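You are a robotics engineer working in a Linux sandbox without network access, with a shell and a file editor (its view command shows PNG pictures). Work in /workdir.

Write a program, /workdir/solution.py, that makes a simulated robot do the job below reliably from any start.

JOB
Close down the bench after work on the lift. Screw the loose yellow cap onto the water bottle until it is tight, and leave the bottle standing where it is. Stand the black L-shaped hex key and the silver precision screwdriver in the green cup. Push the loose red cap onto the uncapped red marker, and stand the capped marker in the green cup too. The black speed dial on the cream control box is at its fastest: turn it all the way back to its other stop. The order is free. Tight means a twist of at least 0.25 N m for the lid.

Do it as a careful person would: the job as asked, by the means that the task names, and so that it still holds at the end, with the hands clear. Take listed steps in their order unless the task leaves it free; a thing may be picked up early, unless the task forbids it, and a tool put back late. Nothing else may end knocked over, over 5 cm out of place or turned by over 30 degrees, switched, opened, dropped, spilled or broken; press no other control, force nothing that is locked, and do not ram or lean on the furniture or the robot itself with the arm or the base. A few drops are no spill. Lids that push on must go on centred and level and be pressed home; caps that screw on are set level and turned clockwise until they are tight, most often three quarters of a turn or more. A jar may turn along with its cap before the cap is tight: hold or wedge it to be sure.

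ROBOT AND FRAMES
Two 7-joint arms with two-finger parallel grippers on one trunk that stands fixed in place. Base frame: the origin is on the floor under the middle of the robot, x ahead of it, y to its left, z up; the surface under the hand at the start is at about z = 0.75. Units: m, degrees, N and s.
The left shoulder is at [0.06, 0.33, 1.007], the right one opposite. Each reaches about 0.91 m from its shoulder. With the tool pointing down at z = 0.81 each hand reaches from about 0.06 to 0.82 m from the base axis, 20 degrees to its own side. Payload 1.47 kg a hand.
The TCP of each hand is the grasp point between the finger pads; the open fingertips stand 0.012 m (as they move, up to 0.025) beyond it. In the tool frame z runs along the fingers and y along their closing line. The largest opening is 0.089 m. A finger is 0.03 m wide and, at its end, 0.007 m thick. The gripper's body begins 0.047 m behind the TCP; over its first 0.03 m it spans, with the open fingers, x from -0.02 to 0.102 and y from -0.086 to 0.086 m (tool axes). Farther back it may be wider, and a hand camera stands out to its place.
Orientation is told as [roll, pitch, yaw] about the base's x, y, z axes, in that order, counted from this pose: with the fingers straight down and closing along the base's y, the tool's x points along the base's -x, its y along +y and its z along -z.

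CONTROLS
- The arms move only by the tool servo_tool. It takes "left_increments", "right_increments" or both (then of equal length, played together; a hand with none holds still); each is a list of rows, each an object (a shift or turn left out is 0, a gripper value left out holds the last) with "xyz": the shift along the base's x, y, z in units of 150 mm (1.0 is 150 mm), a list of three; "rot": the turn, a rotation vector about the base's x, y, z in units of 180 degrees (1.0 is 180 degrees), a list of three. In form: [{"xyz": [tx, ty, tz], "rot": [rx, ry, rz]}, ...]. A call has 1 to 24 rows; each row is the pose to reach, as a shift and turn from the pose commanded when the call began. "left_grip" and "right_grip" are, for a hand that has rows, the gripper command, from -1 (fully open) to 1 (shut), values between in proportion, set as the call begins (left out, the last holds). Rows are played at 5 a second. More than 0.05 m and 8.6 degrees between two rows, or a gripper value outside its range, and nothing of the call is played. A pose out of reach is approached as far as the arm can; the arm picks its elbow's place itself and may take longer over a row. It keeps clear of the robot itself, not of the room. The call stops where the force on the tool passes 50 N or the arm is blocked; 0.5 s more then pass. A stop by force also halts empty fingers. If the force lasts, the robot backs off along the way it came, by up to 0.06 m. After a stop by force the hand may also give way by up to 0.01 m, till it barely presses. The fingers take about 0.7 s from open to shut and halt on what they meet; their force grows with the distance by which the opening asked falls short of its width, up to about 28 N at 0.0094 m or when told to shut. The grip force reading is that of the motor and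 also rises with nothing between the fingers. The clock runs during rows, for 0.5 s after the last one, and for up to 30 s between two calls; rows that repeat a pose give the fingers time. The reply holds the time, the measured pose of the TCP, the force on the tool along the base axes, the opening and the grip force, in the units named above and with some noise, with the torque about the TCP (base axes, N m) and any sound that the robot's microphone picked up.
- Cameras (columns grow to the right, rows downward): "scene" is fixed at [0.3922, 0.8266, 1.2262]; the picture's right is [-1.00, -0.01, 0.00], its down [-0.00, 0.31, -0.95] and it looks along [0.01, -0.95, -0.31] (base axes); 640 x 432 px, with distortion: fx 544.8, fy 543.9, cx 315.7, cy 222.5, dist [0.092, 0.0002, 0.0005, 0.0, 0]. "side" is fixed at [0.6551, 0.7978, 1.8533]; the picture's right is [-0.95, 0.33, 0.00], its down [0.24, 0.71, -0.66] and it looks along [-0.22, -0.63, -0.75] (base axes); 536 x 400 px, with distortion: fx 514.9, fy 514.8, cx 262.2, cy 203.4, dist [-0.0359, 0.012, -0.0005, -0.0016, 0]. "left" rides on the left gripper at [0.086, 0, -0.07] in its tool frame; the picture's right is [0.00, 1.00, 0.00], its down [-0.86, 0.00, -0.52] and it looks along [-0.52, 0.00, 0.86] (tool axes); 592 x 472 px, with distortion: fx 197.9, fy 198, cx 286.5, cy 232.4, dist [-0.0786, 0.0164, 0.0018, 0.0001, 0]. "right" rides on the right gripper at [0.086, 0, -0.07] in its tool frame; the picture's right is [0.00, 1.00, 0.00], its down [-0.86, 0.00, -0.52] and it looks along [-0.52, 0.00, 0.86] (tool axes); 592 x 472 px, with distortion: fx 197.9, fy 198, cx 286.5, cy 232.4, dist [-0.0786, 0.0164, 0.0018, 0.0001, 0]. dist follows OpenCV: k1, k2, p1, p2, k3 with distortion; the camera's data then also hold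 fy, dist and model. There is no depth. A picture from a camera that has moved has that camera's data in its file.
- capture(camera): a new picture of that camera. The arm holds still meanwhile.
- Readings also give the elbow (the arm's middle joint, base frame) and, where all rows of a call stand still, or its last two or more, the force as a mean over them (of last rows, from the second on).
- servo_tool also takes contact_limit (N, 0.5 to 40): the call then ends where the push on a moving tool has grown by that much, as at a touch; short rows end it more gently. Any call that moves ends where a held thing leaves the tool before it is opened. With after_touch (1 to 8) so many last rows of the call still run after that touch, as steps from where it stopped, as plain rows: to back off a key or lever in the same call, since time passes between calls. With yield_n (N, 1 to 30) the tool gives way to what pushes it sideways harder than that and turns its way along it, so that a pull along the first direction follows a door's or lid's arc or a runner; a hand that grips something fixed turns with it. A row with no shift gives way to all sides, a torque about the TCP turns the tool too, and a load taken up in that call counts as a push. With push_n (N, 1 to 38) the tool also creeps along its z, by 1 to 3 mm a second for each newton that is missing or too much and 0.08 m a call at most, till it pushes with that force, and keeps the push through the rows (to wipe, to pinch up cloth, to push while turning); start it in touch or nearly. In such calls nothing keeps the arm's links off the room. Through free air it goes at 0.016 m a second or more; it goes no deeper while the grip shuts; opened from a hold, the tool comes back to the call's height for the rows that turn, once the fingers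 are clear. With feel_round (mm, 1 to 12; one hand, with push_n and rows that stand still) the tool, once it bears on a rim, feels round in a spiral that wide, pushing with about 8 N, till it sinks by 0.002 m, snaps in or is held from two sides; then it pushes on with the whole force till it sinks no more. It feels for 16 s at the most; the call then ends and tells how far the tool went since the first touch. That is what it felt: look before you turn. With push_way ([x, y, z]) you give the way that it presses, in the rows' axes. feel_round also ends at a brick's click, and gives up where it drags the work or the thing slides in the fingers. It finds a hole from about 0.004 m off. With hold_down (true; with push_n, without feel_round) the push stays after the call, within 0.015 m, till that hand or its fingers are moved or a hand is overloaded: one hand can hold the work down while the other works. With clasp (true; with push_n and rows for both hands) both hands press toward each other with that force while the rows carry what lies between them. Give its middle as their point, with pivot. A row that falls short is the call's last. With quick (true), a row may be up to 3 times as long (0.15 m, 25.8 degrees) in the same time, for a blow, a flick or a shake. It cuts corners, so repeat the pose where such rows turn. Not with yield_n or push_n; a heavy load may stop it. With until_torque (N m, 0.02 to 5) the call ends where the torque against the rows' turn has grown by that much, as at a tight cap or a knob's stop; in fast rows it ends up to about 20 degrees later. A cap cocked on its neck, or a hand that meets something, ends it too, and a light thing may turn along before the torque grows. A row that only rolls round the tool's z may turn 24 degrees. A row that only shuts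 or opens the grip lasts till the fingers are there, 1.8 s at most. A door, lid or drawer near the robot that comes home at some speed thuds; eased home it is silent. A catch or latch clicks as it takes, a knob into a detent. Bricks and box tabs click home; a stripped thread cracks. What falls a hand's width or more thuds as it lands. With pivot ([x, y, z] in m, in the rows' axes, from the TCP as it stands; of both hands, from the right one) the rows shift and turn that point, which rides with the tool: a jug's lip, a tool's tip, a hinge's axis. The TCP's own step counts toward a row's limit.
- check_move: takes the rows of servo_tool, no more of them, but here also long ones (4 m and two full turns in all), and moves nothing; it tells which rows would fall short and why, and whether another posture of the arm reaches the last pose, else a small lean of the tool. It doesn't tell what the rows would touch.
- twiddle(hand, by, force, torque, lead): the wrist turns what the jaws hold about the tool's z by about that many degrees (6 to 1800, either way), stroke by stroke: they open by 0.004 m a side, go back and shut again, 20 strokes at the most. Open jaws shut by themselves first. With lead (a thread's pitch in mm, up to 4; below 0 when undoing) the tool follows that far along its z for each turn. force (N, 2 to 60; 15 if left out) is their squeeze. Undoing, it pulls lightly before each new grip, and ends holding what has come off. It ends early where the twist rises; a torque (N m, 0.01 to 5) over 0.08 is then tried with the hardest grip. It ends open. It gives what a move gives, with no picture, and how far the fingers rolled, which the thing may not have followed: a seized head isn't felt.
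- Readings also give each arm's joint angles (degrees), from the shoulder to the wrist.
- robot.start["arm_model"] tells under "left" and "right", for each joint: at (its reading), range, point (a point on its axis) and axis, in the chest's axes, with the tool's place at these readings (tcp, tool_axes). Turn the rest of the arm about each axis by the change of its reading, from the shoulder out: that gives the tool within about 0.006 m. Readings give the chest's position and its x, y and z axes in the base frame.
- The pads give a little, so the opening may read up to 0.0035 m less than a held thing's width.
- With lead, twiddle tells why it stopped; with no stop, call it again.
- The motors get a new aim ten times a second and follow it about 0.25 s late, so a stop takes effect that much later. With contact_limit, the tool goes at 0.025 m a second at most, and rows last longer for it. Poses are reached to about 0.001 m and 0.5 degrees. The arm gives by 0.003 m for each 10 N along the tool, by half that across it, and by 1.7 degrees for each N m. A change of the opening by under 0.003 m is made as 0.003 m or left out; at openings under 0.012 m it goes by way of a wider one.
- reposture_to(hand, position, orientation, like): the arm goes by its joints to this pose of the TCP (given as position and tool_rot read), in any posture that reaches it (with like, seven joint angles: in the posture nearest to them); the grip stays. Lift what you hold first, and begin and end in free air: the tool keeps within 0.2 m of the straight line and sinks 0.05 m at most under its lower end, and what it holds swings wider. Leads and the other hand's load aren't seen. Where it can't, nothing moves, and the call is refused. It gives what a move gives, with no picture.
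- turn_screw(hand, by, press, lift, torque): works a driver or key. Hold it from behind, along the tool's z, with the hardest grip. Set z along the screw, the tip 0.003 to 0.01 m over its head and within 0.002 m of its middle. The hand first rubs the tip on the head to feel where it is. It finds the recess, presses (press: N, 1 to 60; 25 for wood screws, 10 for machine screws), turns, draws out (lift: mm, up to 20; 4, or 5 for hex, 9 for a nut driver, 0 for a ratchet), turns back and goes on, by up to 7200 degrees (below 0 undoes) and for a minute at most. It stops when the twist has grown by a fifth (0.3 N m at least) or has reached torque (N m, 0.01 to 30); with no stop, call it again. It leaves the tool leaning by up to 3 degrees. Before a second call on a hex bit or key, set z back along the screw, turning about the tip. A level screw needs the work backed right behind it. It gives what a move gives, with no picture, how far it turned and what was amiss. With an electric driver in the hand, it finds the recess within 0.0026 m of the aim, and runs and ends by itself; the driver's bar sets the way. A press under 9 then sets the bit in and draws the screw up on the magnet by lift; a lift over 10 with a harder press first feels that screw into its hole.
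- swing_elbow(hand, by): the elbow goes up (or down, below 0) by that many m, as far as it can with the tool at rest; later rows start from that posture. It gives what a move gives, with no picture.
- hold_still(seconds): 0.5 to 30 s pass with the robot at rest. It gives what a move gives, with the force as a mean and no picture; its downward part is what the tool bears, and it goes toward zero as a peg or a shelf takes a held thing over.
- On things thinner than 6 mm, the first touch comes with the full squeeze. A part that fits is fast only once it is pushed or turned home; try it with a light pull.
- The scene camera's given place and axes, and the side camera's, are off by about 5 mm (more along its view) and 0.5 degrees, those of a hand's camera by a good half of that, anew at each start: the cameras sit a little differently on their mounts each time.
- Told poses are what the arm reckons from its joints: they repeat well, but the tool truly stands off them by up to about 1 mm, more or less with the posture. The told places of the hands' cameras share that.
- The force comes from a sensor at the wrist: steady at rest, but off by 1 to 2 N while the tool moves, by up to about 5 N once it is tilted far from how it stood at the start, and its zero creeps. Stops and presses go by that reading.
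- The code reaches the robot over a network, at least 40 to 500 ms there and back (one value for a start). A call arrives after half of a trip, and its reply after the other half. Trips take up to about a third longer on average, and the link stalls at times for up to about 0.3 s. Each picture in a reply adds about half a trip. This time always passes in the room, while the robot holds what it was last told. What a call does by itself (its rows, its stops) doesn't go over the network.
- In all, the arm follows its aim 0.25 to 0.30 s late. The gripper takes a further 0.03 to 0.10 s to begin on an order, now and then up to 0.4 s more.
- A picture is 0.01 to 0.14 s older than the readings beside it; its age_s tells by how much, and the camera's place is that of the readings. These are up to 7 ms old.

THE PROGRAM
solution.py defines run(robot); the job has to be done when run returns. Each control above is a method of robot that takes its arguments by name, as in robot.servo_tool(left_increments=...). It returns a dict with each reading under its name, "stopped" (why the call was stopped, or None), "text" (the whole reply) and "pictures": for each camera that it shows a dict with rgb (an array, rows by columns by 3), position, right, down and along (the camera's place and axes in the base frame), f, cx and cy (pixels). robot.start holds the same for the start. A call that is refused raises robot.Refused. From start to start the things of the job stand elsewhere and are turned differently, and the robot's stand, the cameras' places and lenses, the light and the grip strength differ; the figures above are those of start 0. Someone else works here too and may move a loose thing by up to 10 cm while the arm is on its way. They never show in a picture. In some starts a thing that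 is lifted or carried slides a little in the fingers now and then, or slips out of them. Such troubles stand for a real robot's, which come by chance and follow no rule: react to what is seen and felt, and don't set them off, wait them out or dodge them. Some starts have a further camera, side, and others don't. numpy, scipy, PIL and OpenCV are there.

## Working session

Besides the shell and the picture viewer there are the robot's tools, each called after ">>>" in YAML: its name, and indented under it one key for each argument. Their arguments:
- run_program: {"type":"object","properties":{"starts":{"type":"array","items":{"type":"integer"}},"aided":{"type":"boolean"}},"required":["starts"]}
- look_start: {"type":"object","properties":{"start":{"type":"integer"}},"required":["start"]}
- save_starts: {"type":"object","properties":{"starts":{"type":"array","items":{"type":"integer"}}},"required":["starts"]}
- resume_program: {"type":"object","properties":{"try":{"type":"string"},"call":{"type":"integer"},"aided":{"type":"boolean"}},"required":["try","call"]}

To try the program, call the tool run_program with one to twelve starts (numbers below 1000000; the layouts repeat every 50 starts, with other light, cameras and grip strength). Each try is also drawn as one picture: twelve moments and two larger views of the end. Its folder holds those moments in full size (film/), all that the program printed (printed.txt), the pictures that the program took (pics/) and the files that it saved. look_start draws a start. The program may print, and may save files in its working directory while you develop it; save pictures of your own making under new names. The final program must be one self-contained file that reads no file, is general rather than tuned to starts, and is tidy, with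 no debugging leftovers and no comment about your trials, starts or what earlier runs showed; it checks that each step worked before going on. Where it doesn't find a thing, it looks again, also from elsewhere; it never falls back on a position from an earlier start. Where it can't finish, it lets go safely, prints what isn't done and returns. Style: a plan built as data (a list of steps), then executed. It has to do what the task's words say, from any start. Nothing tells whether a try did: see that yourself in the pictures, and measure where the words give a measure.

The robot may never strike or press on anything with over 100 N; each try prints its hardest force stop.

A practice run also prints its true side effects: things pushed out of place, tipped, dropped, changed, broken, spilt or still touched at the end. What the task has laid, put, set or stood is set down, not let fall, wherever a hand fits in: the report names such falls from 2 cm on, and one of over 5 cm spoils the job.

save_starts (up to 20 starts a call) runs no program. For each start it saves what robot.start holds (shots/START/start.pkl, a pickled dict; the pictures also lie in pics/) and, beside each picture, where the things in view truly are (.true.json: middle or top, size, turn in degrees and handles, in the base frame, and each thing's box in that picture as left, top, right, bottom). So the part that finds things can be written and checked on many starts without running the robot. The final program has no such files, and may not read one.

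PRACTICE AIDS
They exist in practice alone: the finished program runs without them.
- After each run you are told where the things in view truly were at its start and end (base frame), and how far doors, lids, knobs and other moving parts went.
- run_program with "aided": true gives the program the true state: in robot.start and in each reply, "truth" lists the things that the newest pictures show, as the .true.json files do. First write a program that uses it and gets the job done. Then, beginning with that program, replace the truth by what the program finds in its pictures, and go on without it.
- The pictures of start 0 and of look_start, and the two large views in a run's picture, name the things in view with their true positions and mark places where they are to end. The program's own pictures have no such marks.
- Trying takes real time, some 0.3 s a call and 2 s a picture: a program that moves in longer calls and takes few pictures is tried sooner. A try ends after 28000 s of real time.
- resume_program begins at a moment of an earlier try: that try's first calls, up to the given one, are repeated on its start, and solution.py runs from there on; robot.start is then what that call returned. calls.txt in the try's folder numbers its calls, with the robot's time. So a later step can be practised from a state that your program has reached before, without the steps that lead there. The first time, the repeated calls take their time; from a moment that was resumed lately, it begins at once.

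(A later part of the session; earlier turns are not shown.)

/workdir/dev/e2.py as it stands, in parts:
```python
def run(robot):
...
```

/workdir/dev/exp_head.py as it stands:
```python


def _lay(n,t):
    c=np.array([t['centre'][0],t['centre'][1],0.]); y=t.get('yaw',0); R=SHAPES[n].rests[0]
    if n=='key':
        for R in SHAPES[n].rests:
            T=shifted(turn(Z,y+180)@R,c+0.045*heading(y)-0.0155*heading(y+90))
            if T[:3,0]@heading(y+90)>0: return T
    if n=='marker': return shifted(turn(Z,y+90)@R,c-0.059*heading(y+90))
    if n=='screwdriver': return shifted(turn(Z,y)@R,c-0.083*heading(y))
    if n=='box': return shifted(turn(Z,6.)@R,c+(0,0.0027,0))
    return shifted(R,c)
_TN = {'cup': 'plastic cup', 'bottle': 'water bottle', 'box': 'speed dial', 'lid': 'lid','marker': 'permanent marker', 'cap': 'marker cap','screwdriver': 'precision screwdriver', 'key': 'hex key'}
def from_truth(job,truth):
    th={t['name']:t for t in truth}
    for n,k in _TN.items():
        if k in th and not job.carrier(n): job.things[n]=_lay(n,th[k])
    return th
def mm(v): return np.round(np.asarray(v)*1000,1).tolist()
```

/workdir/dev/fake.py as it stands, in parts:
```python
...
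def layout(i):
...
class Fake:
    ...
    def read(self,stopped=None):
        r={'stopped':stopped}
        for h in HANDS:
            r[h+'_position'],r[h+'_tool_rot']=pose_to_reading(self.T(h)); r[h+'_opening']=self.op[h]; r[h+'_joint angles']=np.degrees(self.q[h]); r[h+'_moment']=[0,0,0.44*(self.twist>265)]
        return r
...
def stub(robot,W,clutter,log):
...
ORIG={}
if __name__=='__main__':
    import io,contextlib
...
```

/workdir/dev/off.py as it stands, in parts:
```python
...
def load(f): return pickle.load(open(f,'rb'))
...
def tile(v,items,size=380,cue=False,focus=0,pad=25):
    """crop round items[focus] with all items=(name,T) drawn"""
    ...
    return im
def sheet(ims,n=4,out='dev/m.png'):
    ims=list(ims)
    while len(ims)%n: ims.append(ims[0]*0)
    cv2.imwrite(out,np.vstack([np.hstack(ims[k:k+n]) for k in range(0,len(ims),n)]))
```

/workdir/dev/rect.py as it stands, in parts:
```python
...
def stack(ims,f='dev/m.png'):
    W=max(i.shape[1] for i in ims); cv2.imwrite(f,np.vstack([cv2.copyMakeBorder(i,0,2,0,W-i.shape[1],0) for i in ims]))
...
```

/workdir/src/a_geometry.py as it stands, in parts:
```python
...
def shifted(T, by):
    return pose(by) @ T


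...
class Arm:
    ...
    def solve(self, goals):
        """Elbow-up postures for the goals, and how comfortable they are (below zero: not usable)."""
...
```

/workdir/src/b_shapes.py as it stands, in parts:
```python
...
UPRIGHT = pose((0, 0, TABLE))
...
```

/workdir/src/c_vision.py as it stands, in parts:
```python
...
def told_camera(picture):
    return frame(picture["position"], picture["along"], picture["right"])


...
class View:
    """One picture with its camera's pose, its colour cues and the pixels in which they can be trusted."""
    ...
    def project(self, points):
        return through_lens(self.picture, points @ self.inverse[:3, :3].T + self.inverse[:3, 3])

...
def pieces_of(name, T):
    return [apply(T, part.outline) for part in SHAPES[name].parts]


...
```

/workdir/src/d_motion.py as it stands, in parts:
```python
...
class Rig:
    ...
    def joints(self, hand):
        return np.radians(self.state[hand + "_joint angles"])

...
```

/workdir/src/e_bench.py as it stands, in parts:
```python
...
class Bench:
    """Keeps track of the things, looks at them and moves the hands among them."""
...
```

>>> run_program:
  starts: [5,6,7,8,9,10,11,12]
  aided: true

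```text
start 5: the program ran to its end; ended at 203 s after 119 calls; force stops 0; side effects: none; picture: runs/015_start5/film.png
truly, at the start (base frame, m): water bottle middle [0.484, -0.03, 0.856], turned 46.0 degrees; hex key middle [0.488, 0.215, 0.752], turned -166.0 degrees; plastic cup middle [0.57, 0.1, 0.8], turned -90.0 degrees; permanent marker middle [0.449, 0.05, 0.759], turned -90.0 degrees; precision screwdriver middle [0.438, -0.276, 0.759], turned -18.0 degrees; speed dial middle [0.742, 0.047, 0.804], turned to 70.0 degrees (shut 0.0, open 70.0); marker cap middle [0.37, 0.211, 0.773], turned -90.0 degrees
truly, at the end (base frame, m): water bottle middle [0.484, -0.03, 0.856], turned 46.0 degrees; hex key middle [0.488, 0.215, 0.752], turned -166.0 degrees; plastic cup middle [0.57, 0.1, 0.8], turned -90.0 degrees; permanent marker middle [0.406, 0.107, 0.759], turned -145.0 degrees; precision screwdriver middle [0.439, -0.275, 0.759], turned -18.0 degrees; speed dial middle [0.742, 0.047, 0.804], turned to 70.0 degrees (shut 0.0, open 70.0); marker cap middle [0.371, 0.21, 0.773], turned -90.0 degrees; short test block middle [0.65, 0.25, 0.787], turned -93.0 degrees; middle test block middle [0.73, 0.265, 0.795], turned -88.0 degrees; power switch middle [0.742, 0.168, 0.798], turned to 20.0 degrees (shut 0.0, open 20.0); down button middle [0.738, 0.123, 0.798], slid to -0.0 (shut 0.0, open 0.003); usb stick middle [0.614, -0.067, 0.754], turned -20.0 degrees; probe button middle [0.741, 0.09, 0.798], slid to -0.0 (shut 0.0, open 0.003); up button middle [0.766, 0.126, 0.798], slid to -0.0 (shut 0.0, open 0.003); cycle button middle [0.77, 0.093, 0.798], slid to -0.0 (shut 0.0, open 0.003); jog box middle [0.778, 0.111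, 0.773], turned -84.0 degrees
truly, parts that move: speed dial turns from 0 (shut) to 70 (open) degrees: 70 at the start, 70 to 70 on the way, 70 at the end; ctrl key slides from 0 (shut) to 2 (open) mm: -0 at the start, -0 to -0 on the way, -0 at the end; caps key slides from 0 (shut) to 2 (open) mm: -0 at the start, -0 to -0 on the way, -0 at the end; shift key slides from 0 (shut) to 2 (open) mm: -0 at the start, -0 to -0 on the way, -0 at the end; tab key slides from 0 (shut) to 2 (open) mm: -0 at the start, -0 to -0 on the way, -0 at the end; backtick key slides from 0 (shut) to 2 (open) mm: -0 at the start, -0 to -0 on the way, -0 at the end; fn key slides from 0 (shut) to 2 (open) mm: -0 at the start, -0 to -0 on the way, -0 at the end; one key slides from 0 (shut) to 2 (open) mm: -0 at the start, -0 to -0 on the way, -0 at the end
screwdriver . . . . . . .
marker . . . . . . .
lid . . . . . . .
cap . . . . . . .

start 6: the program ran to its end; ended at 173 s after 99 calls; force stops 0; side effects: none; picture: runs/015_start6/film.png
truly, at the start (base frame, m): water bottle middle [0.568, -0.303, 0.856], turned 146.0 degrees; hex key middle [0.468, 0.364, 0.752], turned -178.0 degrees; plastic cup middle [0.474, -0.107, 0.8], turned -124.0 degrees; permanent marker middle [0.449, 0.0, 0.759], turned -90.0 degrees; precision screwdriver middle [0.349, -0.47, 0.759], turned -101.0 degrees; speed dial middle [0.742, -0.003, 0.804], turned to 70.0 degrees (shut 0.0, open 70.0); marker cap middle [0.37, 0.161, 0.773], turned -90.0 degrees
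truly, at the end (base frame, m): water bottle middle [0.568, -0.303, 0.856], turned 146.0 degrees; hex key middle [0.468, 0.364, 0.752], turned -178.0 degrees; plastic cup middle [0.474, -0.107, 0.8], turned -124.0 degrees; permanent marker middle [0.448, 0.0, 0.759], turned -90.0 degrees; precision screwdriver middle [0.35, -0.47, 0.759], turned -102.0 degrees; speed dial middle [0.742, -0.003, 0.804], turned to 70.0 degrees (shut 0.0, open 70.0); marker cap middle [0.429, 0.088, 0.758], turned -139.0 degrees; usb stick middle [0.614, -0.117, 0.754], turned -20.0 degrees; short test block middle [0.65, 0.2, 0.787], turned -93.0 degrees; down button middle [0.738, 0.073, 0.798], slid to -0.0 (shut 0.0, open 0.003); probe button middle [0.741, 0.04, 0.798], slid to -0.0 (shut 0.0, open 0.003); power switch middle [0.742, 0.118, 0.798], turned to 20.0 degrees (shut 0.0, open 20.0); up button middle [0.766, 0.076, 0.798], slid to -0.0 (shut 0.0, open 0.003); cycle button middle [0.77, 0.043, 0.798], slid to -0.0 (shut 0.0, open 0.003)
truly, parts that move: speed dial turns from 0 (shut) to 70 (open) degrees: 70 at the start, 70 to 70 on the way, 70 at the end; ctrl key slides from 0 (shut) to 2 (open) mm: -0 at the start, -0 to -0 on the way, -0 at the end; shift key slides from 0 (shut) to 2 (open) mm: -0 at the start, -0 to -0 on the way, -0 at the end; caps key slides from 0 (shut) to 2 (open) mm: -0 at the start, -0 to -0 on the way, -0 at the end; fn key slides from 0 (shut) to 2 (open) mm: -0 at the start, -0 to -0 on the way, -0 at the end; tab key slides from 0 (shut) to 2 (open) mm: -0 at the start, -0 to -0 on the way, -0 at the end; backtick key slides from 0 (shut) to 2 (open) mm: -0 at the start, -0 to -0 on the way, -0 at the end; super key slides from 0 (shut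) to 2 (open) mm: -0 at the start, -0 to -0 on the way, -0 at the end
screwdriver . . . . . . 43s[2 -1 -1|1/90|15.9]
marker . 79s[-0 0 2|87/90|17.8] 81s[0 0 2|87/90|17.8] 83s[0 1 1|87/90|17.8] 85s[0 0 1|87/90|17.8] 87s[0 1 1|87/90|17.8] 91s[-1 0 3|88/90|17.8]
lid . . . . . . .
cap . . the cap slipped from the fingers thud {'centre': [0.429, 0.088, 0.758], 'tilt': 90}

start 7: the program ran to its end; ended at 185 s after 111 calls; force stops 0; side effects: none; picture: runs/015_start7/film.png
truly, at the start (base frame, m): water bottle middle [0.464, -0.097, 0.856], turned 46.0 degrees; hex key middle [0.434, 0.181, 0.752], turned 95.0 degrees; plastic cup middle [0.501, 0.282, 0.8], turned -2.0 degrees; permanent marker middle [0.399, 0.1, 0.759], turned -90.0 degrees; precision screwdriver middle [0.326, -0.127, 0.759], turned -135.0 degrees; speed dial middle [0.692, 0.097, 0.804], turned to 70.0 degrees (shut 0.0, open 70.0); marker cap middle [0.32, 0.261, 0.773], turned -90.0 degrees; short test block middle [0.6, 0.3, 0.787], turned -93.0 degrees; down button middle [0.688, 0.173, 0.798], slid to -0.0 (shut 0.0, open 0.003); power switch middle [0.692, 0.218, 0.798], turned to 20.0 degrees (shut 0.0, open 20.0)
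truly, at the end (base frame, m): water bottle middle [0.464, -0.097, 0.856], turned 46.0 degrees; hex key middle [0.434, 0.181, 0.752], turned 95.0 degrees; plastic cup middle [0.501, 0.282, 0.8], turned -2.0 degrees; permanent marker middle [0.399, 0.1, 0.759], turned -90.0 degrees; precision screwdriver middle [0.325, -0.125, 0.759], turned -135.0 degrees; speed dial middle [0.692, 0.097, 0.804], turned to 70.0 degrees (shut 0.0, open 70.0); marker cap middle [0.321, 0.261, 0.773], turned -89.0 degrees; short test block middle [0.6, 0.3, 0.787], turned -93.0 degrees; middle test block middle [0.68, 0.315, 0.795], turned -88.0 degrees; power switch middle [0.692, 0.218, 0.798], turned to 20.0 degrees (shut 0.0, open 20.0); down button middle [0.688, 0.173, 0.798], slid to -0.0 (shut 0.0, open 0.003); usb stick middle [0.564, -0.017, 0.754], turned -20.0 degrees; probe button middle [0.691, 0.14, 0.798], slid to -0.0 (shut 0.0, open 0.003); up button middle [0.716, 0.176, 0.798], slid to -0.0 (shut 0.0, open 0.003); cycle button middle [0.72, 0.143, 0.798], slid to -0.0 (shut 0.0, open 0.003); jog box middle [0.728, 0.161, 0.773], turned -84.0 degrees
truly, parts that move: speed dial turns from 0 (shut) to 70 (open) degrees: 70 at the start, 70 to 70 on the way, 70 at the end; down button slides from 0 (shut) to 3 (open) mm: -0 at the start, -0 to -0 on the way, -0 at the end; power switch turns from 0 (shut) to 20 (open) degrees: 20 at the start, 20 to 20 on the way, 20 at the end; backtick key slides from 0 (shut) to 2 (open) mm: -0 at the start, -0 to -0 on the way, -0 at the end; tab key slides from 0 (shut) to 2 (open) mm: -0 at the start, -0 to -0 on the way, -0 at the end; caps key slides from 0 (shut) to 2 (open) mm: -0 at the start, -0 to -0 on the way, -0 at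 the end; ctrl key slides from 0 (shut) to 2 (open) mm: -0 at the start, -0 to -0 on the way, -0 at the end; shift key slides from 0 (shut) to 2 (open) mm: -0 at the start, -0 to -0 on the way, -0 at the end
screwdriver . . . . . . .
marker . . . . . . .
lid . . . . . . .
cap . . . . . . .

start 8: the program ran to its end; ended at 182 s after 117 calls; force stops 0; side effects: none; picture: runs/015_start8/film.png
truly, at the start (base frame, m): water bottle middle [0.32, -0.209, 0.856], turned -100.0 degrees; hex key middle [0.346, 0.265, 0.752], turned -97.0 degrees; plastic cup middle [0.453, -0.09, 0.8], turned 68.0 degrees; permanent marker middle [0.399, 0.0, 0.759], turned -90.0 degrees; precision screwdriver middle [0.34, -0.465, 0.759], turned -95.0 degrees; speed dial middle [0.692, -0.003, 0.804], turned to 70.0 degrees (shut 0.0, open 70.0); marker cap middle [0.32, 0.161, 0.773], turned -90.0 degrees; short test block middle [0.6, 0.2, 0.787], turned -93.0 degrees; lid middle [0.6, -0.2, 0.756], turned -90.0 degrees; usb stick middle [0.564, -0.117, 0.754], turned -20.0 degrees; down button middle [0.688, 0.073, 0.798], slid to -0.0 (shut 0.0, open 0.003); probe button middle [0.691, 0.04, 0.798], slid to -0.0 (shut 0.0, open 0.003); power switch middle [0.692, 0.118, 0.798], turned to 20.0 degrees (shut 0.0, open 20.0)
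truly, at the end (base frame, m): water bottle middle [0.32, -0.209, 0.856], turned -100.0 degrees; hex key middle [0.346, 0.265, 0.752], turned -97.0 degrees; plastic cup middle [0.453, -0.09, 0.8], turned 68.0 degrees; permanent marker middle [0.423, 0.055, 0.759], turned -65.0 degrees; precision screwdriver middle [0.337, -0.464, 0.759], turned -95.0 degrees; speed dial middle [0.692, -0.003, 0.804], turned to 70.0 degrees (shut 0.0, open 70.0); marker cap middle [0.32, 0.161, 0.773], turned -90.0 degrees; short test block middle [0.6, 0.2, 0.787], turned -93.0 degrees; middle test block middle [0.68, 0.215, 0.795], turned -88.0 degrees; power switch middle [0.692, 0.118, 0.798], turned to 20.0 degrees (shut 0.0, open 20.0); down button middle [0.688, 0.073, 0.798], slid to -0.0 (shut 0.0, open 0.003); usb stick middle [0.564, -0.117, 0.754], turned -20.0 degrees; probe button middle [0.691, 0.04, 0.798], slid to -0.0 (shut 0.0, open 0.003); up button middle [0.716, 0.076, 0.798], slid to -0.0 (shut 0.0, open 0.003); cycle button middle [0.72, 0.043, 0.798], slid to -0.0 (shut 0.0, open 0.003); jog box middle [0.728, 0.061, 0.773], turned -84.0 degrees
truly, parts that move: speed dial turns from 0 (shut) to 70 (open) degrees: 70 at the start, 70 to 70 on the way, 70 at the end; down button slides from 0 (shut) to 3 (open) mm: -0 at the start, -0 to -0 on the way, -0 at the end; probe button slides from 0 (shut) to 3 (open) mm: -0 at the start, -0 to -0 on the way, -0 at the end; power switch turns from 0 (shut) to 20 (open) degrees: 20 at the start, 20 to 20 on the way, 20 at the end; ctrl key slides from 0 (shut) to 2 (open) mm: -0 at the start, -0 to -0 on the way, -0 at the end; caps key slides from 0 (shut) to 2 (open) mm: -0 at the start, -0 to -0 on the way,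 -0 at the end; shift key slides from 0 (shut) to 2 (open) mm: -0 at the start, -0 to -0 on the way, -0 at the end; tab key slides from 0 (shut) to 2 (open) mm: -0 at the start, -0 to -0 on the way, -0 at the end
screwdriver . . . . . . .
marker . . . . . . .
lid . . . . . . .
cap . . . . . . .

start 9: the program ran to its end; ended at 166 s after 109 calls; force stops 0; side effects: none; picture: runs/015_start9/film.png
truly, at the start (base frame, m): water bottle middle [0.514, -0.297, 0.856], turned -95.0 degrees; hex key middle [0.431, 0.302, 0.752], turned -33.0 degrees; plastic cup middle [0.428, 0.185, 0.8], turned 109.0 degrees; permanent marker middle [0.399, 0.0, 0.759], turned -90.0 degrees; precision screwdriver middle [0.406, -0.195, 0.759], turned -87.0 degrees; speed dial middle [0.692, -0.003, 0.804], turned to 70.0 degrees (shut 0.0, open 70.0); marker cap middle [0.32, 0.161, 0.773], turned -90.0 degrees; short test block middle [0.6, 0.2, 0.787], turned -93.0 degrees
truly, at the end (base frame, m): water bottle middle [0.514, -0.297, 0.856], turned -95.0 degrees; hex key middle [0.431, 0.302, 0.752], turned -33.0 degrees; plastic cup middle [0.428, 0.185, 0.8], turned 109.0 degrees; permanent marker middle [0.399, 0.001, 0.759], turned -90.0 degrees; precision screwdriver middle [0.405, -0.196, 0.759], turned -87.0 degrees; speed dial middle [0.692, -0.003, 0.804], turned to 70.0 degrees (shut 0.0, open 70.0); marker cap middle [0.32, 0.162, 0.773], turned -90.0 degrees; short test block middle [0.6, 0.2, 0.787], turned -93.0 degrees; middle test block middle [0.68, 0.215, 0.795], turned -88.0 degrees; power switch middle [0.692, 0.118, 0.798], turned to 20.0 degrees (shut 0.0, open 20.0); down button middle [0.688, 0.073, 0.798], slid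 to -0.0 (shut 0.0, open 0.003); usb stick middle [0.564, -0.117, 0.754], turned -20.0 degrees; probe button middle [0.691, 0.04, 0.798], slid to -0.0 (shut 0.0, open 0.003); up button middle [0.716, 0.076, 0.798], slid to -0.0 (shut 0.0, open 0.003); cycle button middle [0.72, 0.043, 0.798], slid to -0.0 (shut 0.0, open 0.003); jog box middle [0.728, 0.061, 0.773], turned -84.0 degrees
truly, parts that move: speed dial turns from 0 (shut) to 70 (open) degrees: 70 at the start, 70 to 70 on the way, 70 at the end; ctrl key slides from 0 (shut) to 2 (open) mm: -0 at the start, -0 to -0 on the way, -0 at the end; shift key slides from 0 (shut) to 2 (open) mm: -0 at the start, -0 to -0 on the way, -0 at the end; caps key slides from 0 (shut) to 2 (open) mm: -0 at the start, -0 to -0 on the way, -0 at the end; fn key slides from 0 (shut) to 2 (open) mm: -0 at the start, -0 to -0 on the way, -0 at the end; tab key slides from 0 (shut) to 2 (open) mm: -0 at the start, -0 to -0 on the way, -0 at the end; backtick key slides from 0 (shut) to 2 (open) mm: -0 at the start, -0 to -0 on the way, -0 at the end; super key slides from 0 (shut) to 2 (open) mm: -0 at the start, -0 to -0 on the way, -0 at the end
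screwdriver . . . . . . .
marker . . . . . . .
lid . . . . . . .
cap . . . . . . .

start 10: the program ran to its end; ended at 197 s after 108 calls; force stops 0; side effects: none; picture: runs/015_start10/film.png
truly, at the start (base frame, m): water bottle middle [0.538, 0.01, 0.856], turned -176.0 degrees; hex key middle [0.48, 0.448, 0.752], turned 68.0 degrees; plastic cup middle [0.481, 0.185, 0.8], turned 51.0 degrees; permanent marker middle [0.449, 0.1, 0.759], turned -90.0 degrees; precision screwdriver middle [0.37, -0.164, 0.759], turned -95.0 degrees; speed dial middle [0.742, 0.097, 0.804], turned to 70.0 degrees (shut 0.0, open 70.0); marker cap middle [0.37, 0.261, 0.773], turned -90.0 degrees; usb stick middle [0.614, -0.017, 0.754], turned -20.0 degrees; lid middle [0.65, -0.1, 0.756], turned -90.0 degrees
truly, at the end (base frame, m): water bottle middle [0.538, 0.01, 0.856], turned -176.0 degrees; hex key middle [0.48, 0.448, 0.752], turned 68.0 degrees; plastic cup middle [0.481, 0.185, 0.8], turned 51.0 degrees; permanent marker middle [0.449, 0.1, 0.759], turned -90.0 degrees; precision screwdriver middle [0.37, -0.163, 0.758], turned -95.0 degrees; speed dial middle [0.742, 0.097, 0.804], turned to 70.0 degrees (shut 0.0, open 70.0); marker cap middle [0.373, 0.262, 0.773], turned -91.0 degrees; short test block middle [0.65, 0.3, 0.787], turned -93.0 degrees; middle test block middle [0.73, 0.315, 0.795], turned -88.0 degrees; power switch middle [0.742, 0.218, 0.798], turned to 20.0 degrees (shut 0.0, open 20.0); down button middle [0.738, 0.173, 0.798], slid to -0.0 (shut 0.0, open 0.003); usb stick middle [0.614, -0.017, 0.754], turned -20.0 degrees; probe button middle [0.741, 0.14, 0.798], slid to -0.0 (shut 0.0, open 0.003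); up button middle [0.766, 0.176, 0.798], slid to -0.0 (shut 0.0, open 0.003); cycle button middle [0.77, 0.143, 0.798], slid to -0.0 (shut 0.0, open 0.003); jog box middle [0.778, 0.161, 0.773], turned -84.0 degrees
truly, parts that move: speed dial turns from 0 (shut) to 70 (open) degrees: 70 at the start, 70 to 70 on the way, 70 at the end; ctrl key slides from 0 (shut) to 2 (open) mm: -0 at the start, -0 to -0 on the way, -0 at the end; caps key slides from 0 (shut) to 2 (open) mm: -0 at the start, -0 to -0 on the way, -0 at the end; shift key slides from 0 (shut) to 2 (open) mm: -0 at the start, -0 to -0 on the way, -0 at the end; tab key slides from 0 (shut) to 2 (open) mm: -0 at the start, -0 to -0 on the way, -0 at the end; backtick key slides from 0 (shut) to 2 (open) mm: -0 at the start, -0 to -0 on the way, -0 at the end; fn key slides from 0 (shut) to 2 (open) mm: -0 at the start, -0 to -0 on the way, -0 at the end; one key slides from 0 (shut) to 2 (open) mm: -0 at the start, -0 to -0 on the way, -0 at the end
screwdriver . . . . . . .
marker . . . . . . .
lid . . . . . . .
cap . . . 179s[2 -0 -0|2/0|20.0] . . .

start 11: the program ran to its end; ended at 187 s after 105 calls; force stops 0; side effects: none; picture: runs/015_start11/film.png
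truly, at the start (base frame, m): water bottle middle [0.422, 0.104, 0.856], turned -179.0 degrees; hex key middle [0.385, 0.318, 0.752], turned -4.0 degrees; plastic cup middle [0.534, 0.126, 0.8], turned -66.0 degrees; permanent marker middle [0.449, 0.0, 0.759], turned -90.0 degrees; precision screwdriver middle [0.331, -0.288, 0.759], turned 93.0 degrees; speed dial middle [0.742, -0.003, 0.804], turned to 70.0 degrees (shut 0.0, open 70.0); marker cap middle [0.37, 0.161, 0.773], turned -90.0 degrees; usb stick middle [0.614, -0.117, 0.754], turned -20.0 degrees
truly, at the end (base frame, m): water bottle middle [0.422, 0.104, 0.856], turned -179.0 degrees; hex key middle [0.385, 0.318, 0.752], turned -4.0 degrees; plastic cup middle [0.534, 0.126, 0.8], turned -66.0 degrees; permanent marker middle [0.449, 0.0, 0.759], turned -90.0 degrees; precision screwdriver middle [0.355, -0.336, 0.758], turned 109.0 degrees; speed dial middle [0.742, -0.003, 0.804], turned to 70.0 degrees (shut 0.0, open 70.0); marker cap middle [0.537, -0.213, 0.758], turned -114.0 degrees; lid middle [0.651, -0.201, 0.756], turned -90.0 degrees; usb stick middle [0.614, -0.117, 0.754], turned -20.0 degrees; probe button middle [0.741, 0.04, 0.798], slid to -0.0 (shut 0.0, open 0.003); emergency stop middle [0.801, 0.003, 0.815], slid to 0.0 (shut 0.0, open 0.007)
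truly, parts that move: speed dial turns from 0 (shut) to 70 (open) degrees: 70 at the start, 70 to 70 on the way, 70 at the end; ctrl key slides from 0 (shut) to 2 (open) mm: -0 at the start, -0 to -0 on the way, -0 at the end; shift key slides from 0 (shut) to 2 (open) mm: -0 at the start, -0 to -0 on the way, -0 at the end; fn key slides from 0 (shut) to 2 (open) mm: -0 at the start, -0 to -0 on the way, -0 at the end; caps key slides from 0 (shut) to 2 (open) mm: -0 at the start, -0 to -0 on the way, -0 at the end; tab key slides from 0 (shut) to 2 (open) mm: -0 at the start, -0 to -0 on the way, -0 at the end; super key slides from 0 (shut) to 2 (open) mm: -0 at the start, -0 to -0 on the way, -0 at the end; backtick key slides from 0 (shut) to 2 (open) mm: -0 at the start, -0 to -0 on the way, -0 at the end
screwdriver . . . . . . 55s[1 -1 -2|81/90|16.1]
marker . . . . . . .
lid . . . . . . .
cap . . the cap slipped from the fingers thud {'centre': [0.537, -0.213, 0.758], 'tilt': 90}

start 12: the program ran to its end; ended at 197 s after 110 calls; force stops 0; side effects: none; picture: runs/015_start12/film.png
truly, at the start (base frame, m): water bottle middle [0.458, -0.058, 0.856], turned 1.0 degrees; hex key middle [0.556, 0.257, 0.752], turned -95.0 degrees; plastic cup middle [0.489, 0.143, 0.8], turned -73.0 degrees; permanent marker middle [0.449, 0.05, 0.759], turned -90.0 degrees; precision screwdriver middle [0.36, -0.193, 0.759], turned -132.0 degrees; speed dial middle [0.742, 0.047, 0.804], turned to 70.0 degrees (shut 0.0, open 70.0); marker cap middle [0.37, 0.211, 0.773], turned -90.0 degrees; usb stick middle [0.614, -0.067, 0.754], turned -20.0 degrees; lid middle [0.65, -0.15, 0.756], turned -90.0 degrees
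truly, at the end (base frame, m): water bottle middle [0.458, -0.058, 0.856], turned 1.0 degrees; hex key middle [0.556, 0.257, 0.752], turned -95.0 degrees; plastic cup middle [0.489, 0.143, 0.8], turned -73.0 degrees; permanent marker middle [0.449, 0.05, 0.759], turned -90.0 degrees; precision screwdriver middle [0.359, -0.194, 0.759], turned -132.0 degrees; speed dial middle [0.742, 0.047, 0.804], turned to 70.0 degrees (shut 0.0, open 70.0); marker cap middle [0.37, 0.211, 0.773], turned -90.0 degrees; short test block middle [0.65, 0.25, 0.787], turned -93.0 degrees; middle test block middle [0.73, 0.265, 0.795], turned -88.0 degrees; power switch middle [0.742, 0.168, 0.798], turned to 20.0 degrees (shut 0.0, open 20.0); down button middle [0.738, 0.123, 0.798], slid to -0.0 (shut 0.0, open 0.003); usb stick middle [0.614, -0.067, 0.754], turned -20.0 degrees; probe button middle [0.741, 0.09, 0.798], slid to -0.0 (shut 0.0, open 0.003); up button middle [0.766, 0.126, 0.798], slid to -0.0 (shut 0.0, open 0.003); cycle button middle [0.77, 0.093, 0.798], slid to -0.0 (shut 0.0, open 0.003); jog box middle [0.778, 0.111, 0.773], turned -84.0 degrees
truly, parts that move: speed dial turns from 0 (shut) to 70 (open) degrees: 70 at the start, 70 to 70 on the way, 70 at the end; ctrl key slides from 0 (shut) to 2 (open) mm: -0 at the start, -0 to -0 on the way, -0 at the end; caps key slides from 0 (shut) to 2 (open) mm: -0 at the start, -0 to -0 on the way, -0 at the end; shift key slides from 0 (shut) to 2 (open) mm: -0 at the start, -0 to -0 on the way, -0 at the end; tab key slides from 0 (shut) to 2 (open) mm: -0 at the start, -0 to -0 on the way, -0 at the end; backtick key slides from 0 (shut) to 2 (open) mm: -0 at the start, -0 to -0 on the way, -0 at the end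; esc key slides from 0 (shut) to 2 (open) mm: -0 at the start, -0 to -0 on the way, -0 at the end; fn key slides from 0 (shut) to 2 (open) mm: -0 at the start, -0 to -0 on the way, -0 at the end
screwdriver . . . . . . .
marker . 83s[0 0 2|89/90|17.6] . 87s[0 0 2|89/90|17.6] 89s[0 -0 2|89/90|17.6] . .
lid . . . . . . 145s[-1 1 2|0/0|31.1]
cap . . . . . . .
```

```bash
cd /workdir; cat > dev/t2.py <<'E'
exec(open('dev/fake.py').read().split("if __name__")[0])
ims=[]
for i in (19,20,22,26,29,6):
    W,cl=layout(i); im=np.full((560,400,3),255,np.uint8)
    P=lambda p:np.stack([(p[...,0]-0.2)*550,(0.5-p[...,1])*550],-1)
    for n,T in W.items():
        for pc in pieces_of(n,T): cv2.polylines(im,[cv2.convexHull(P(pc).astype(np.int32))],True,(0,0,0))
        cv2.putText(im,n[:4],tuple(P(T[:3,3]).astype(int).tolist()),0,0.4,(0,0,255))
    for p in P(cl[::7]).astype(int): cv2.circle(im,tuple(p.tolist()),1,(150,150,150))
    cv2.putText(im,str(i),(5,20),0,0.6,(255,0,0)); ims.append(im)
    print(i,{n:np.round(T[:2,3],2).tolist() for n,T in W.items() if n in('cup','bottle','screwdriver','key','cap')})
cv2.imwrite('dev/m.png',np.vstack([np.hstack(ims[:3]),np.hstack(ims[3:])]))
E
python dev/t2.py; ls runs/014_start3/pics | tail -42 | grep png | tr '\n' ' '; ls runs/015_start6/pics | tail -4;  ls runs/015_start11/pics | tail -4
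```

```text
19 {'cap': [0.42, 0.21], 'cup': [0.62, 0.19], 'bottle': [0.53, -0.1], 'key': [0.47, 0.17], 'screwdriver': [0.49, -0.34]}
20 {'cap': [0.37, 0.21], 'cup': [0.54, 0.16], 'bottle': [0.34, -0.1], 'key': [0.53, 0.37], 'screwdriver': [0.3, -0.32]}
22 {'cap': [0.37, 0.21], 'cup': [0.39, -0.06], 'bottle': [0.56, 0.18], 'key': [0.38, 0.4], 'screwdriver': [0.49, -0.33]}
26 {'cap': [0.37, 0.21], 'cup': [0.43, 0.12], 'bottle': [0.41, -0.04], 'key': [0.48, 0.26], 'screwdriver': [0.42, -0.32]}
29 {'cap': [0.37, 0.21], 'cup': [0.52, -0.08], 'bottle': [0.37, -0.1], 'key': [0.47, 0.21], 'screwdriver': [0.48, -0.27]}
6 {'cap': [0.37, 0.16], 'cup': [0.47, -0.11], 'bottle': [0.57, -0.3], 'key': [0.42, 0.38], 'screwdriver': [0.36, -0.39]}
047_left.png 049_left.png 052_left.png 057_left.png 063_right.png 066_right.png 072_right.png 075_right.png 077_right.png 080_right.png 083_right.png 086_right.png 089_right.png 095_right.png 097_right.png 100_right.png 102_right.png 104_right.png 106_right.png 109_right.png 113_right.png 119_right.json
119_right.png
122_right.json
122_right.png
125_right.json
125_right.png
129_right.json
129_right.png
```

View /workdir/dev/m.png

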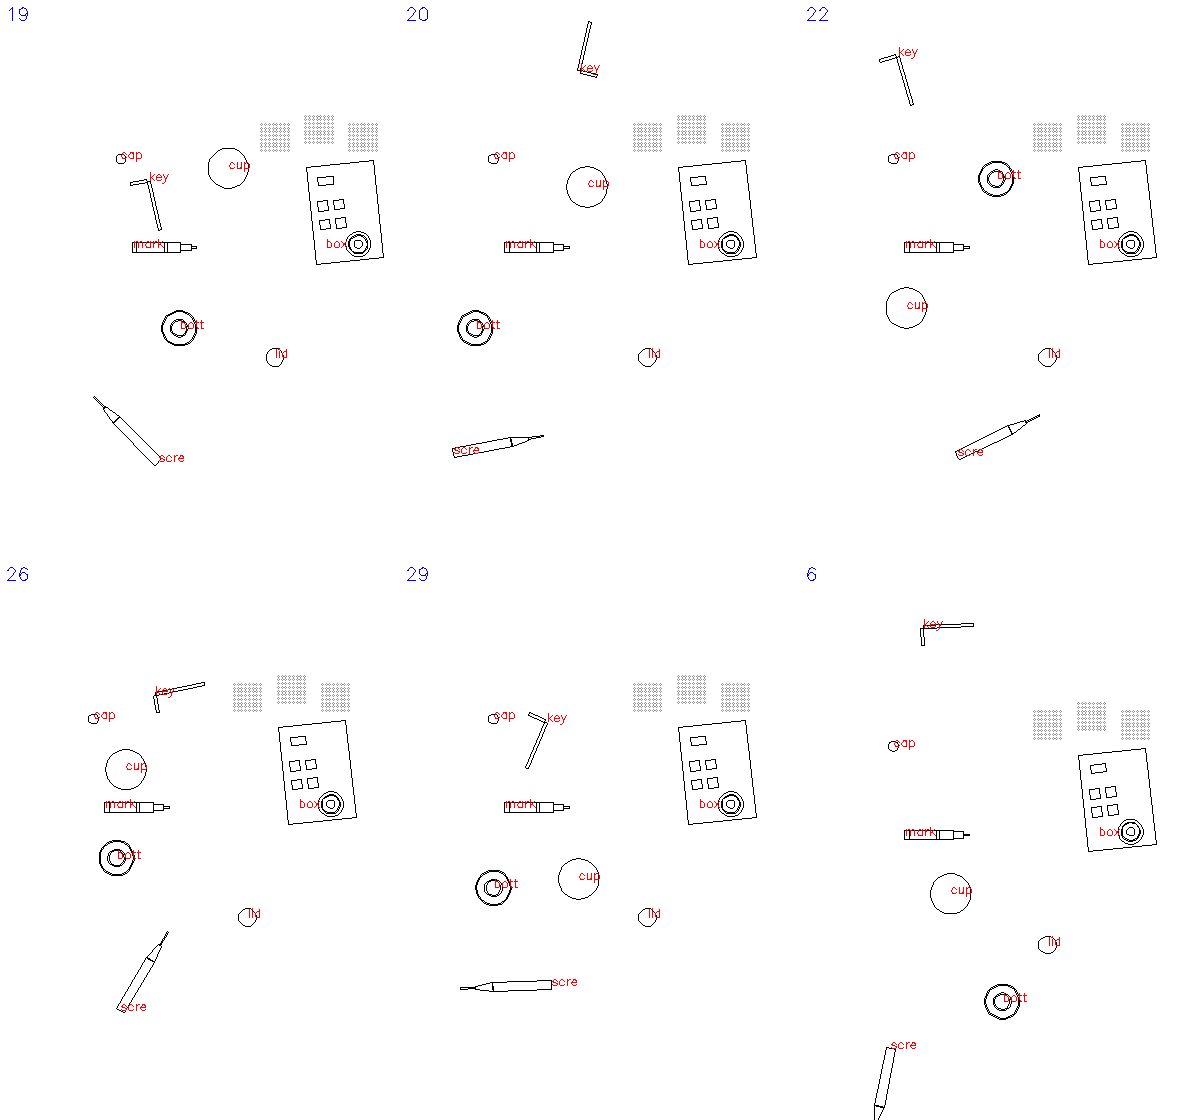

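```bash
cd /workdir; cat > dev/t2.py <<'E'
exec(open('dev/fake.py').read().split("if __name__")[0])
i=int(sys.argv[1]); W,clutter=layout(i); robot=Fake(); log=[]; stub(robot,W,clutter,log)
go=Bench.go; cnt=[0]
def go2(s,h,goals,*a,**k):
    q=np.degrees(s.rig.joints(h)).round(); r=go(s,h,goals,*a,**k)
    print([f.name for f in traceback.extract_stack()[-4:-1] if f.name!='w'][-1],h,r,len(goals),q.astype(int).tolist(),'->',np.degrees(s.rig.joints(h)).round().astype(int).tolist() if r is not None else np.degrees(s.rig.arms[h].solve(goals)[0][:2]).round().tolist() if len(goals) else '')
    if r is None:
        cnt[0]+=1
        if cnt[0]>int(sys.argv[2]): sys.exit()
    return r
Bench.go=go2
run(robot)
E
export OMP_NUM_THREADS=1; (timeout 200 python dev/t2.py 19 2 > dev/f1.txt 2>&1 &); timeout 200 python dev/t2.py 22 2 2>&1 | tail -14; timeout 200 python dev/t2.py 20 2 2>&1 | tail -8; tail -8 dev/f1.txt
```

```text
lookout_stances right 0 1 [3, -23, 1, 126, 0, 77, 84] -> [14, 8, 5, 94, -1, 78, 30]
park right 0 3 [14, 8, 5, 94, -1, 78, 30] -> [-12, -36, -18, 128, -11, 86, 43]
hover_over left 0 5 [6, 8, 14, 94, -2, 78, 31] -> [27, 63, 25, 47, -19, 58, -16]
park left 0 3 [27, 63, 25, 47, -19, 58, -16] -> [-28, -34, -7, 129, -4, 85, 36]
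hold_bottle right 0 8 [-12, -36, -18, 128, -11, 86, 43] -> [16, 47, 4, 73, 79, 87, -120]
seat_lid left 0 8 [-28, -34, -7, 129, -4, 85, 36] -> [9, 19, 5, 83, 7, 91, -146]
screw_lid left 0 8 [9, 19, 5, 88, 7, 86, -147] -> [10, 9, 8, 99, -1, 72, -167]
   SHORT left [   9.    9.    9.  103.   -1.   68. -183.] ['close_bottle', 'w', 'screw_lid', 'play', 'play']
park right 0 3 [16, 59, 4, 70, 79, 86, -129] -> [-10, -36, -20, 128, -11, 86, 44]
turn_dial left None 6 [-30, 90, 130, 92, -88, 130, -175] -> [[21.0, 44.0, 1.0, 78.0, 4.0, 34.0, -10.0], [21.0, 43.0, 1.0, 80.0, 4.0, 32.0, -10.0]]
turn the speed dial to slow: the dial did not get to its slow stop
turn_dial left None 6 [-30, 90, 130, 92, -88, 130, -175] -> [[21.0, 43.0, 1.0, 80.0, 4.0, 32.0, -10.0], [21.0, 43.0, 1.0, 80.0, 4.0, 32.0, -10.0]]
turn the speed dial to slow: the dial did not get to its slow stop
turn_dial left None 6 [-30, 90, 130, 92, -88, 130, -175] -> [[21.0, 43.0, 1.0, 79.0, 4.0, 33.0, -10.0], [21.0, 43.0, 1.0, 80.0, 4.0, 32.0, -10.0]]
seat_lid right 0 8 [-31, -34, -5, 129, -3, 85, 35] -> [29, -23, 9, 131, 4, 71, -63]
screw_lid right 0 8 [29, -22, 10, 136, 4, 66, -63] -> [46, -22, -5, 132, -2, 71, -163]
park right 0 3 [0, -28, 33, 130, 15, 74, 93] -> [-14, -36, -17, 128, -10, 86, 43]
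turn_dial left 0 6 [53, 45, 49, 114, -91, 117, 152] -> [-2, 50, 35, 77, -34, 39, 11]
hover_over left None 5 [29, 72, 3, 22, -27, 83, 87] -> [[-33.0, 39.0, 3.0, 88.0, 32.0, 89.0, -143.0], [-32.0, 38.0, 3.0, 88.0, 31.0, 89.0, -143.0]]
hover_over left None 5 [29, 72, 3, 22, -27, 83, 87] -> [[-10.0, 12.0, -0.0, 124.0, -0.0, 44.0, 68.0], [-11.0, 13.0, 0.0, 122.0, 4.0, 46.0, -116.0]]
stand the hex key in the cup: found no way to pick up the key
hover_over left None 5 [29, 72, 3, 22, -27, 83, 87] -> [[-33.0, 40.0, 3.0, 86.0, 32.0, 91.0, -143.0], [-33.0, 39.0, 3.0, 88.0, 32.0, 89.0, -143.0]]
```

```bash
cd /workdir; cat > dev/t1.py <<'E'
exec(open('dev/off.py').read())
ims=[]
for d,n,c,h in(('014_start3','lid',(0.525,-0.115),0),('015_start6','cap',(0.429,0.088),-139),('015_start11','cap',(0.537,-0.213),-114),('014_start2','lid',(0.65,-0.1),0)):
    out=[]
    for f in sorted(glob.glob(f'runs/{d}/pics/*_[lr]*.png'))[-(12 if n=='lid' else 1):] if d!='014_start2' else sorted(glob.glob(f'runs/{d}/pics/*_[lr]*.png'))[19:23]:
        p=json.load(open(f[:-3]+'json')); p['rgb']=cv2.imread(f)[...,::-1]; v=View(p,told_camera(p))
        T=shifted(UPRIGHT,(*c,0)); px=v.project(T[:3,3])
        if 20<px[0]<570 and 20<px[1]<450: out.append(tile(v,[(n,T)],size=250,pad=15))
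    ims+=out[:6]
sheet(ims,6)
E
python dev/t1.py
```

```text
(no output)
```

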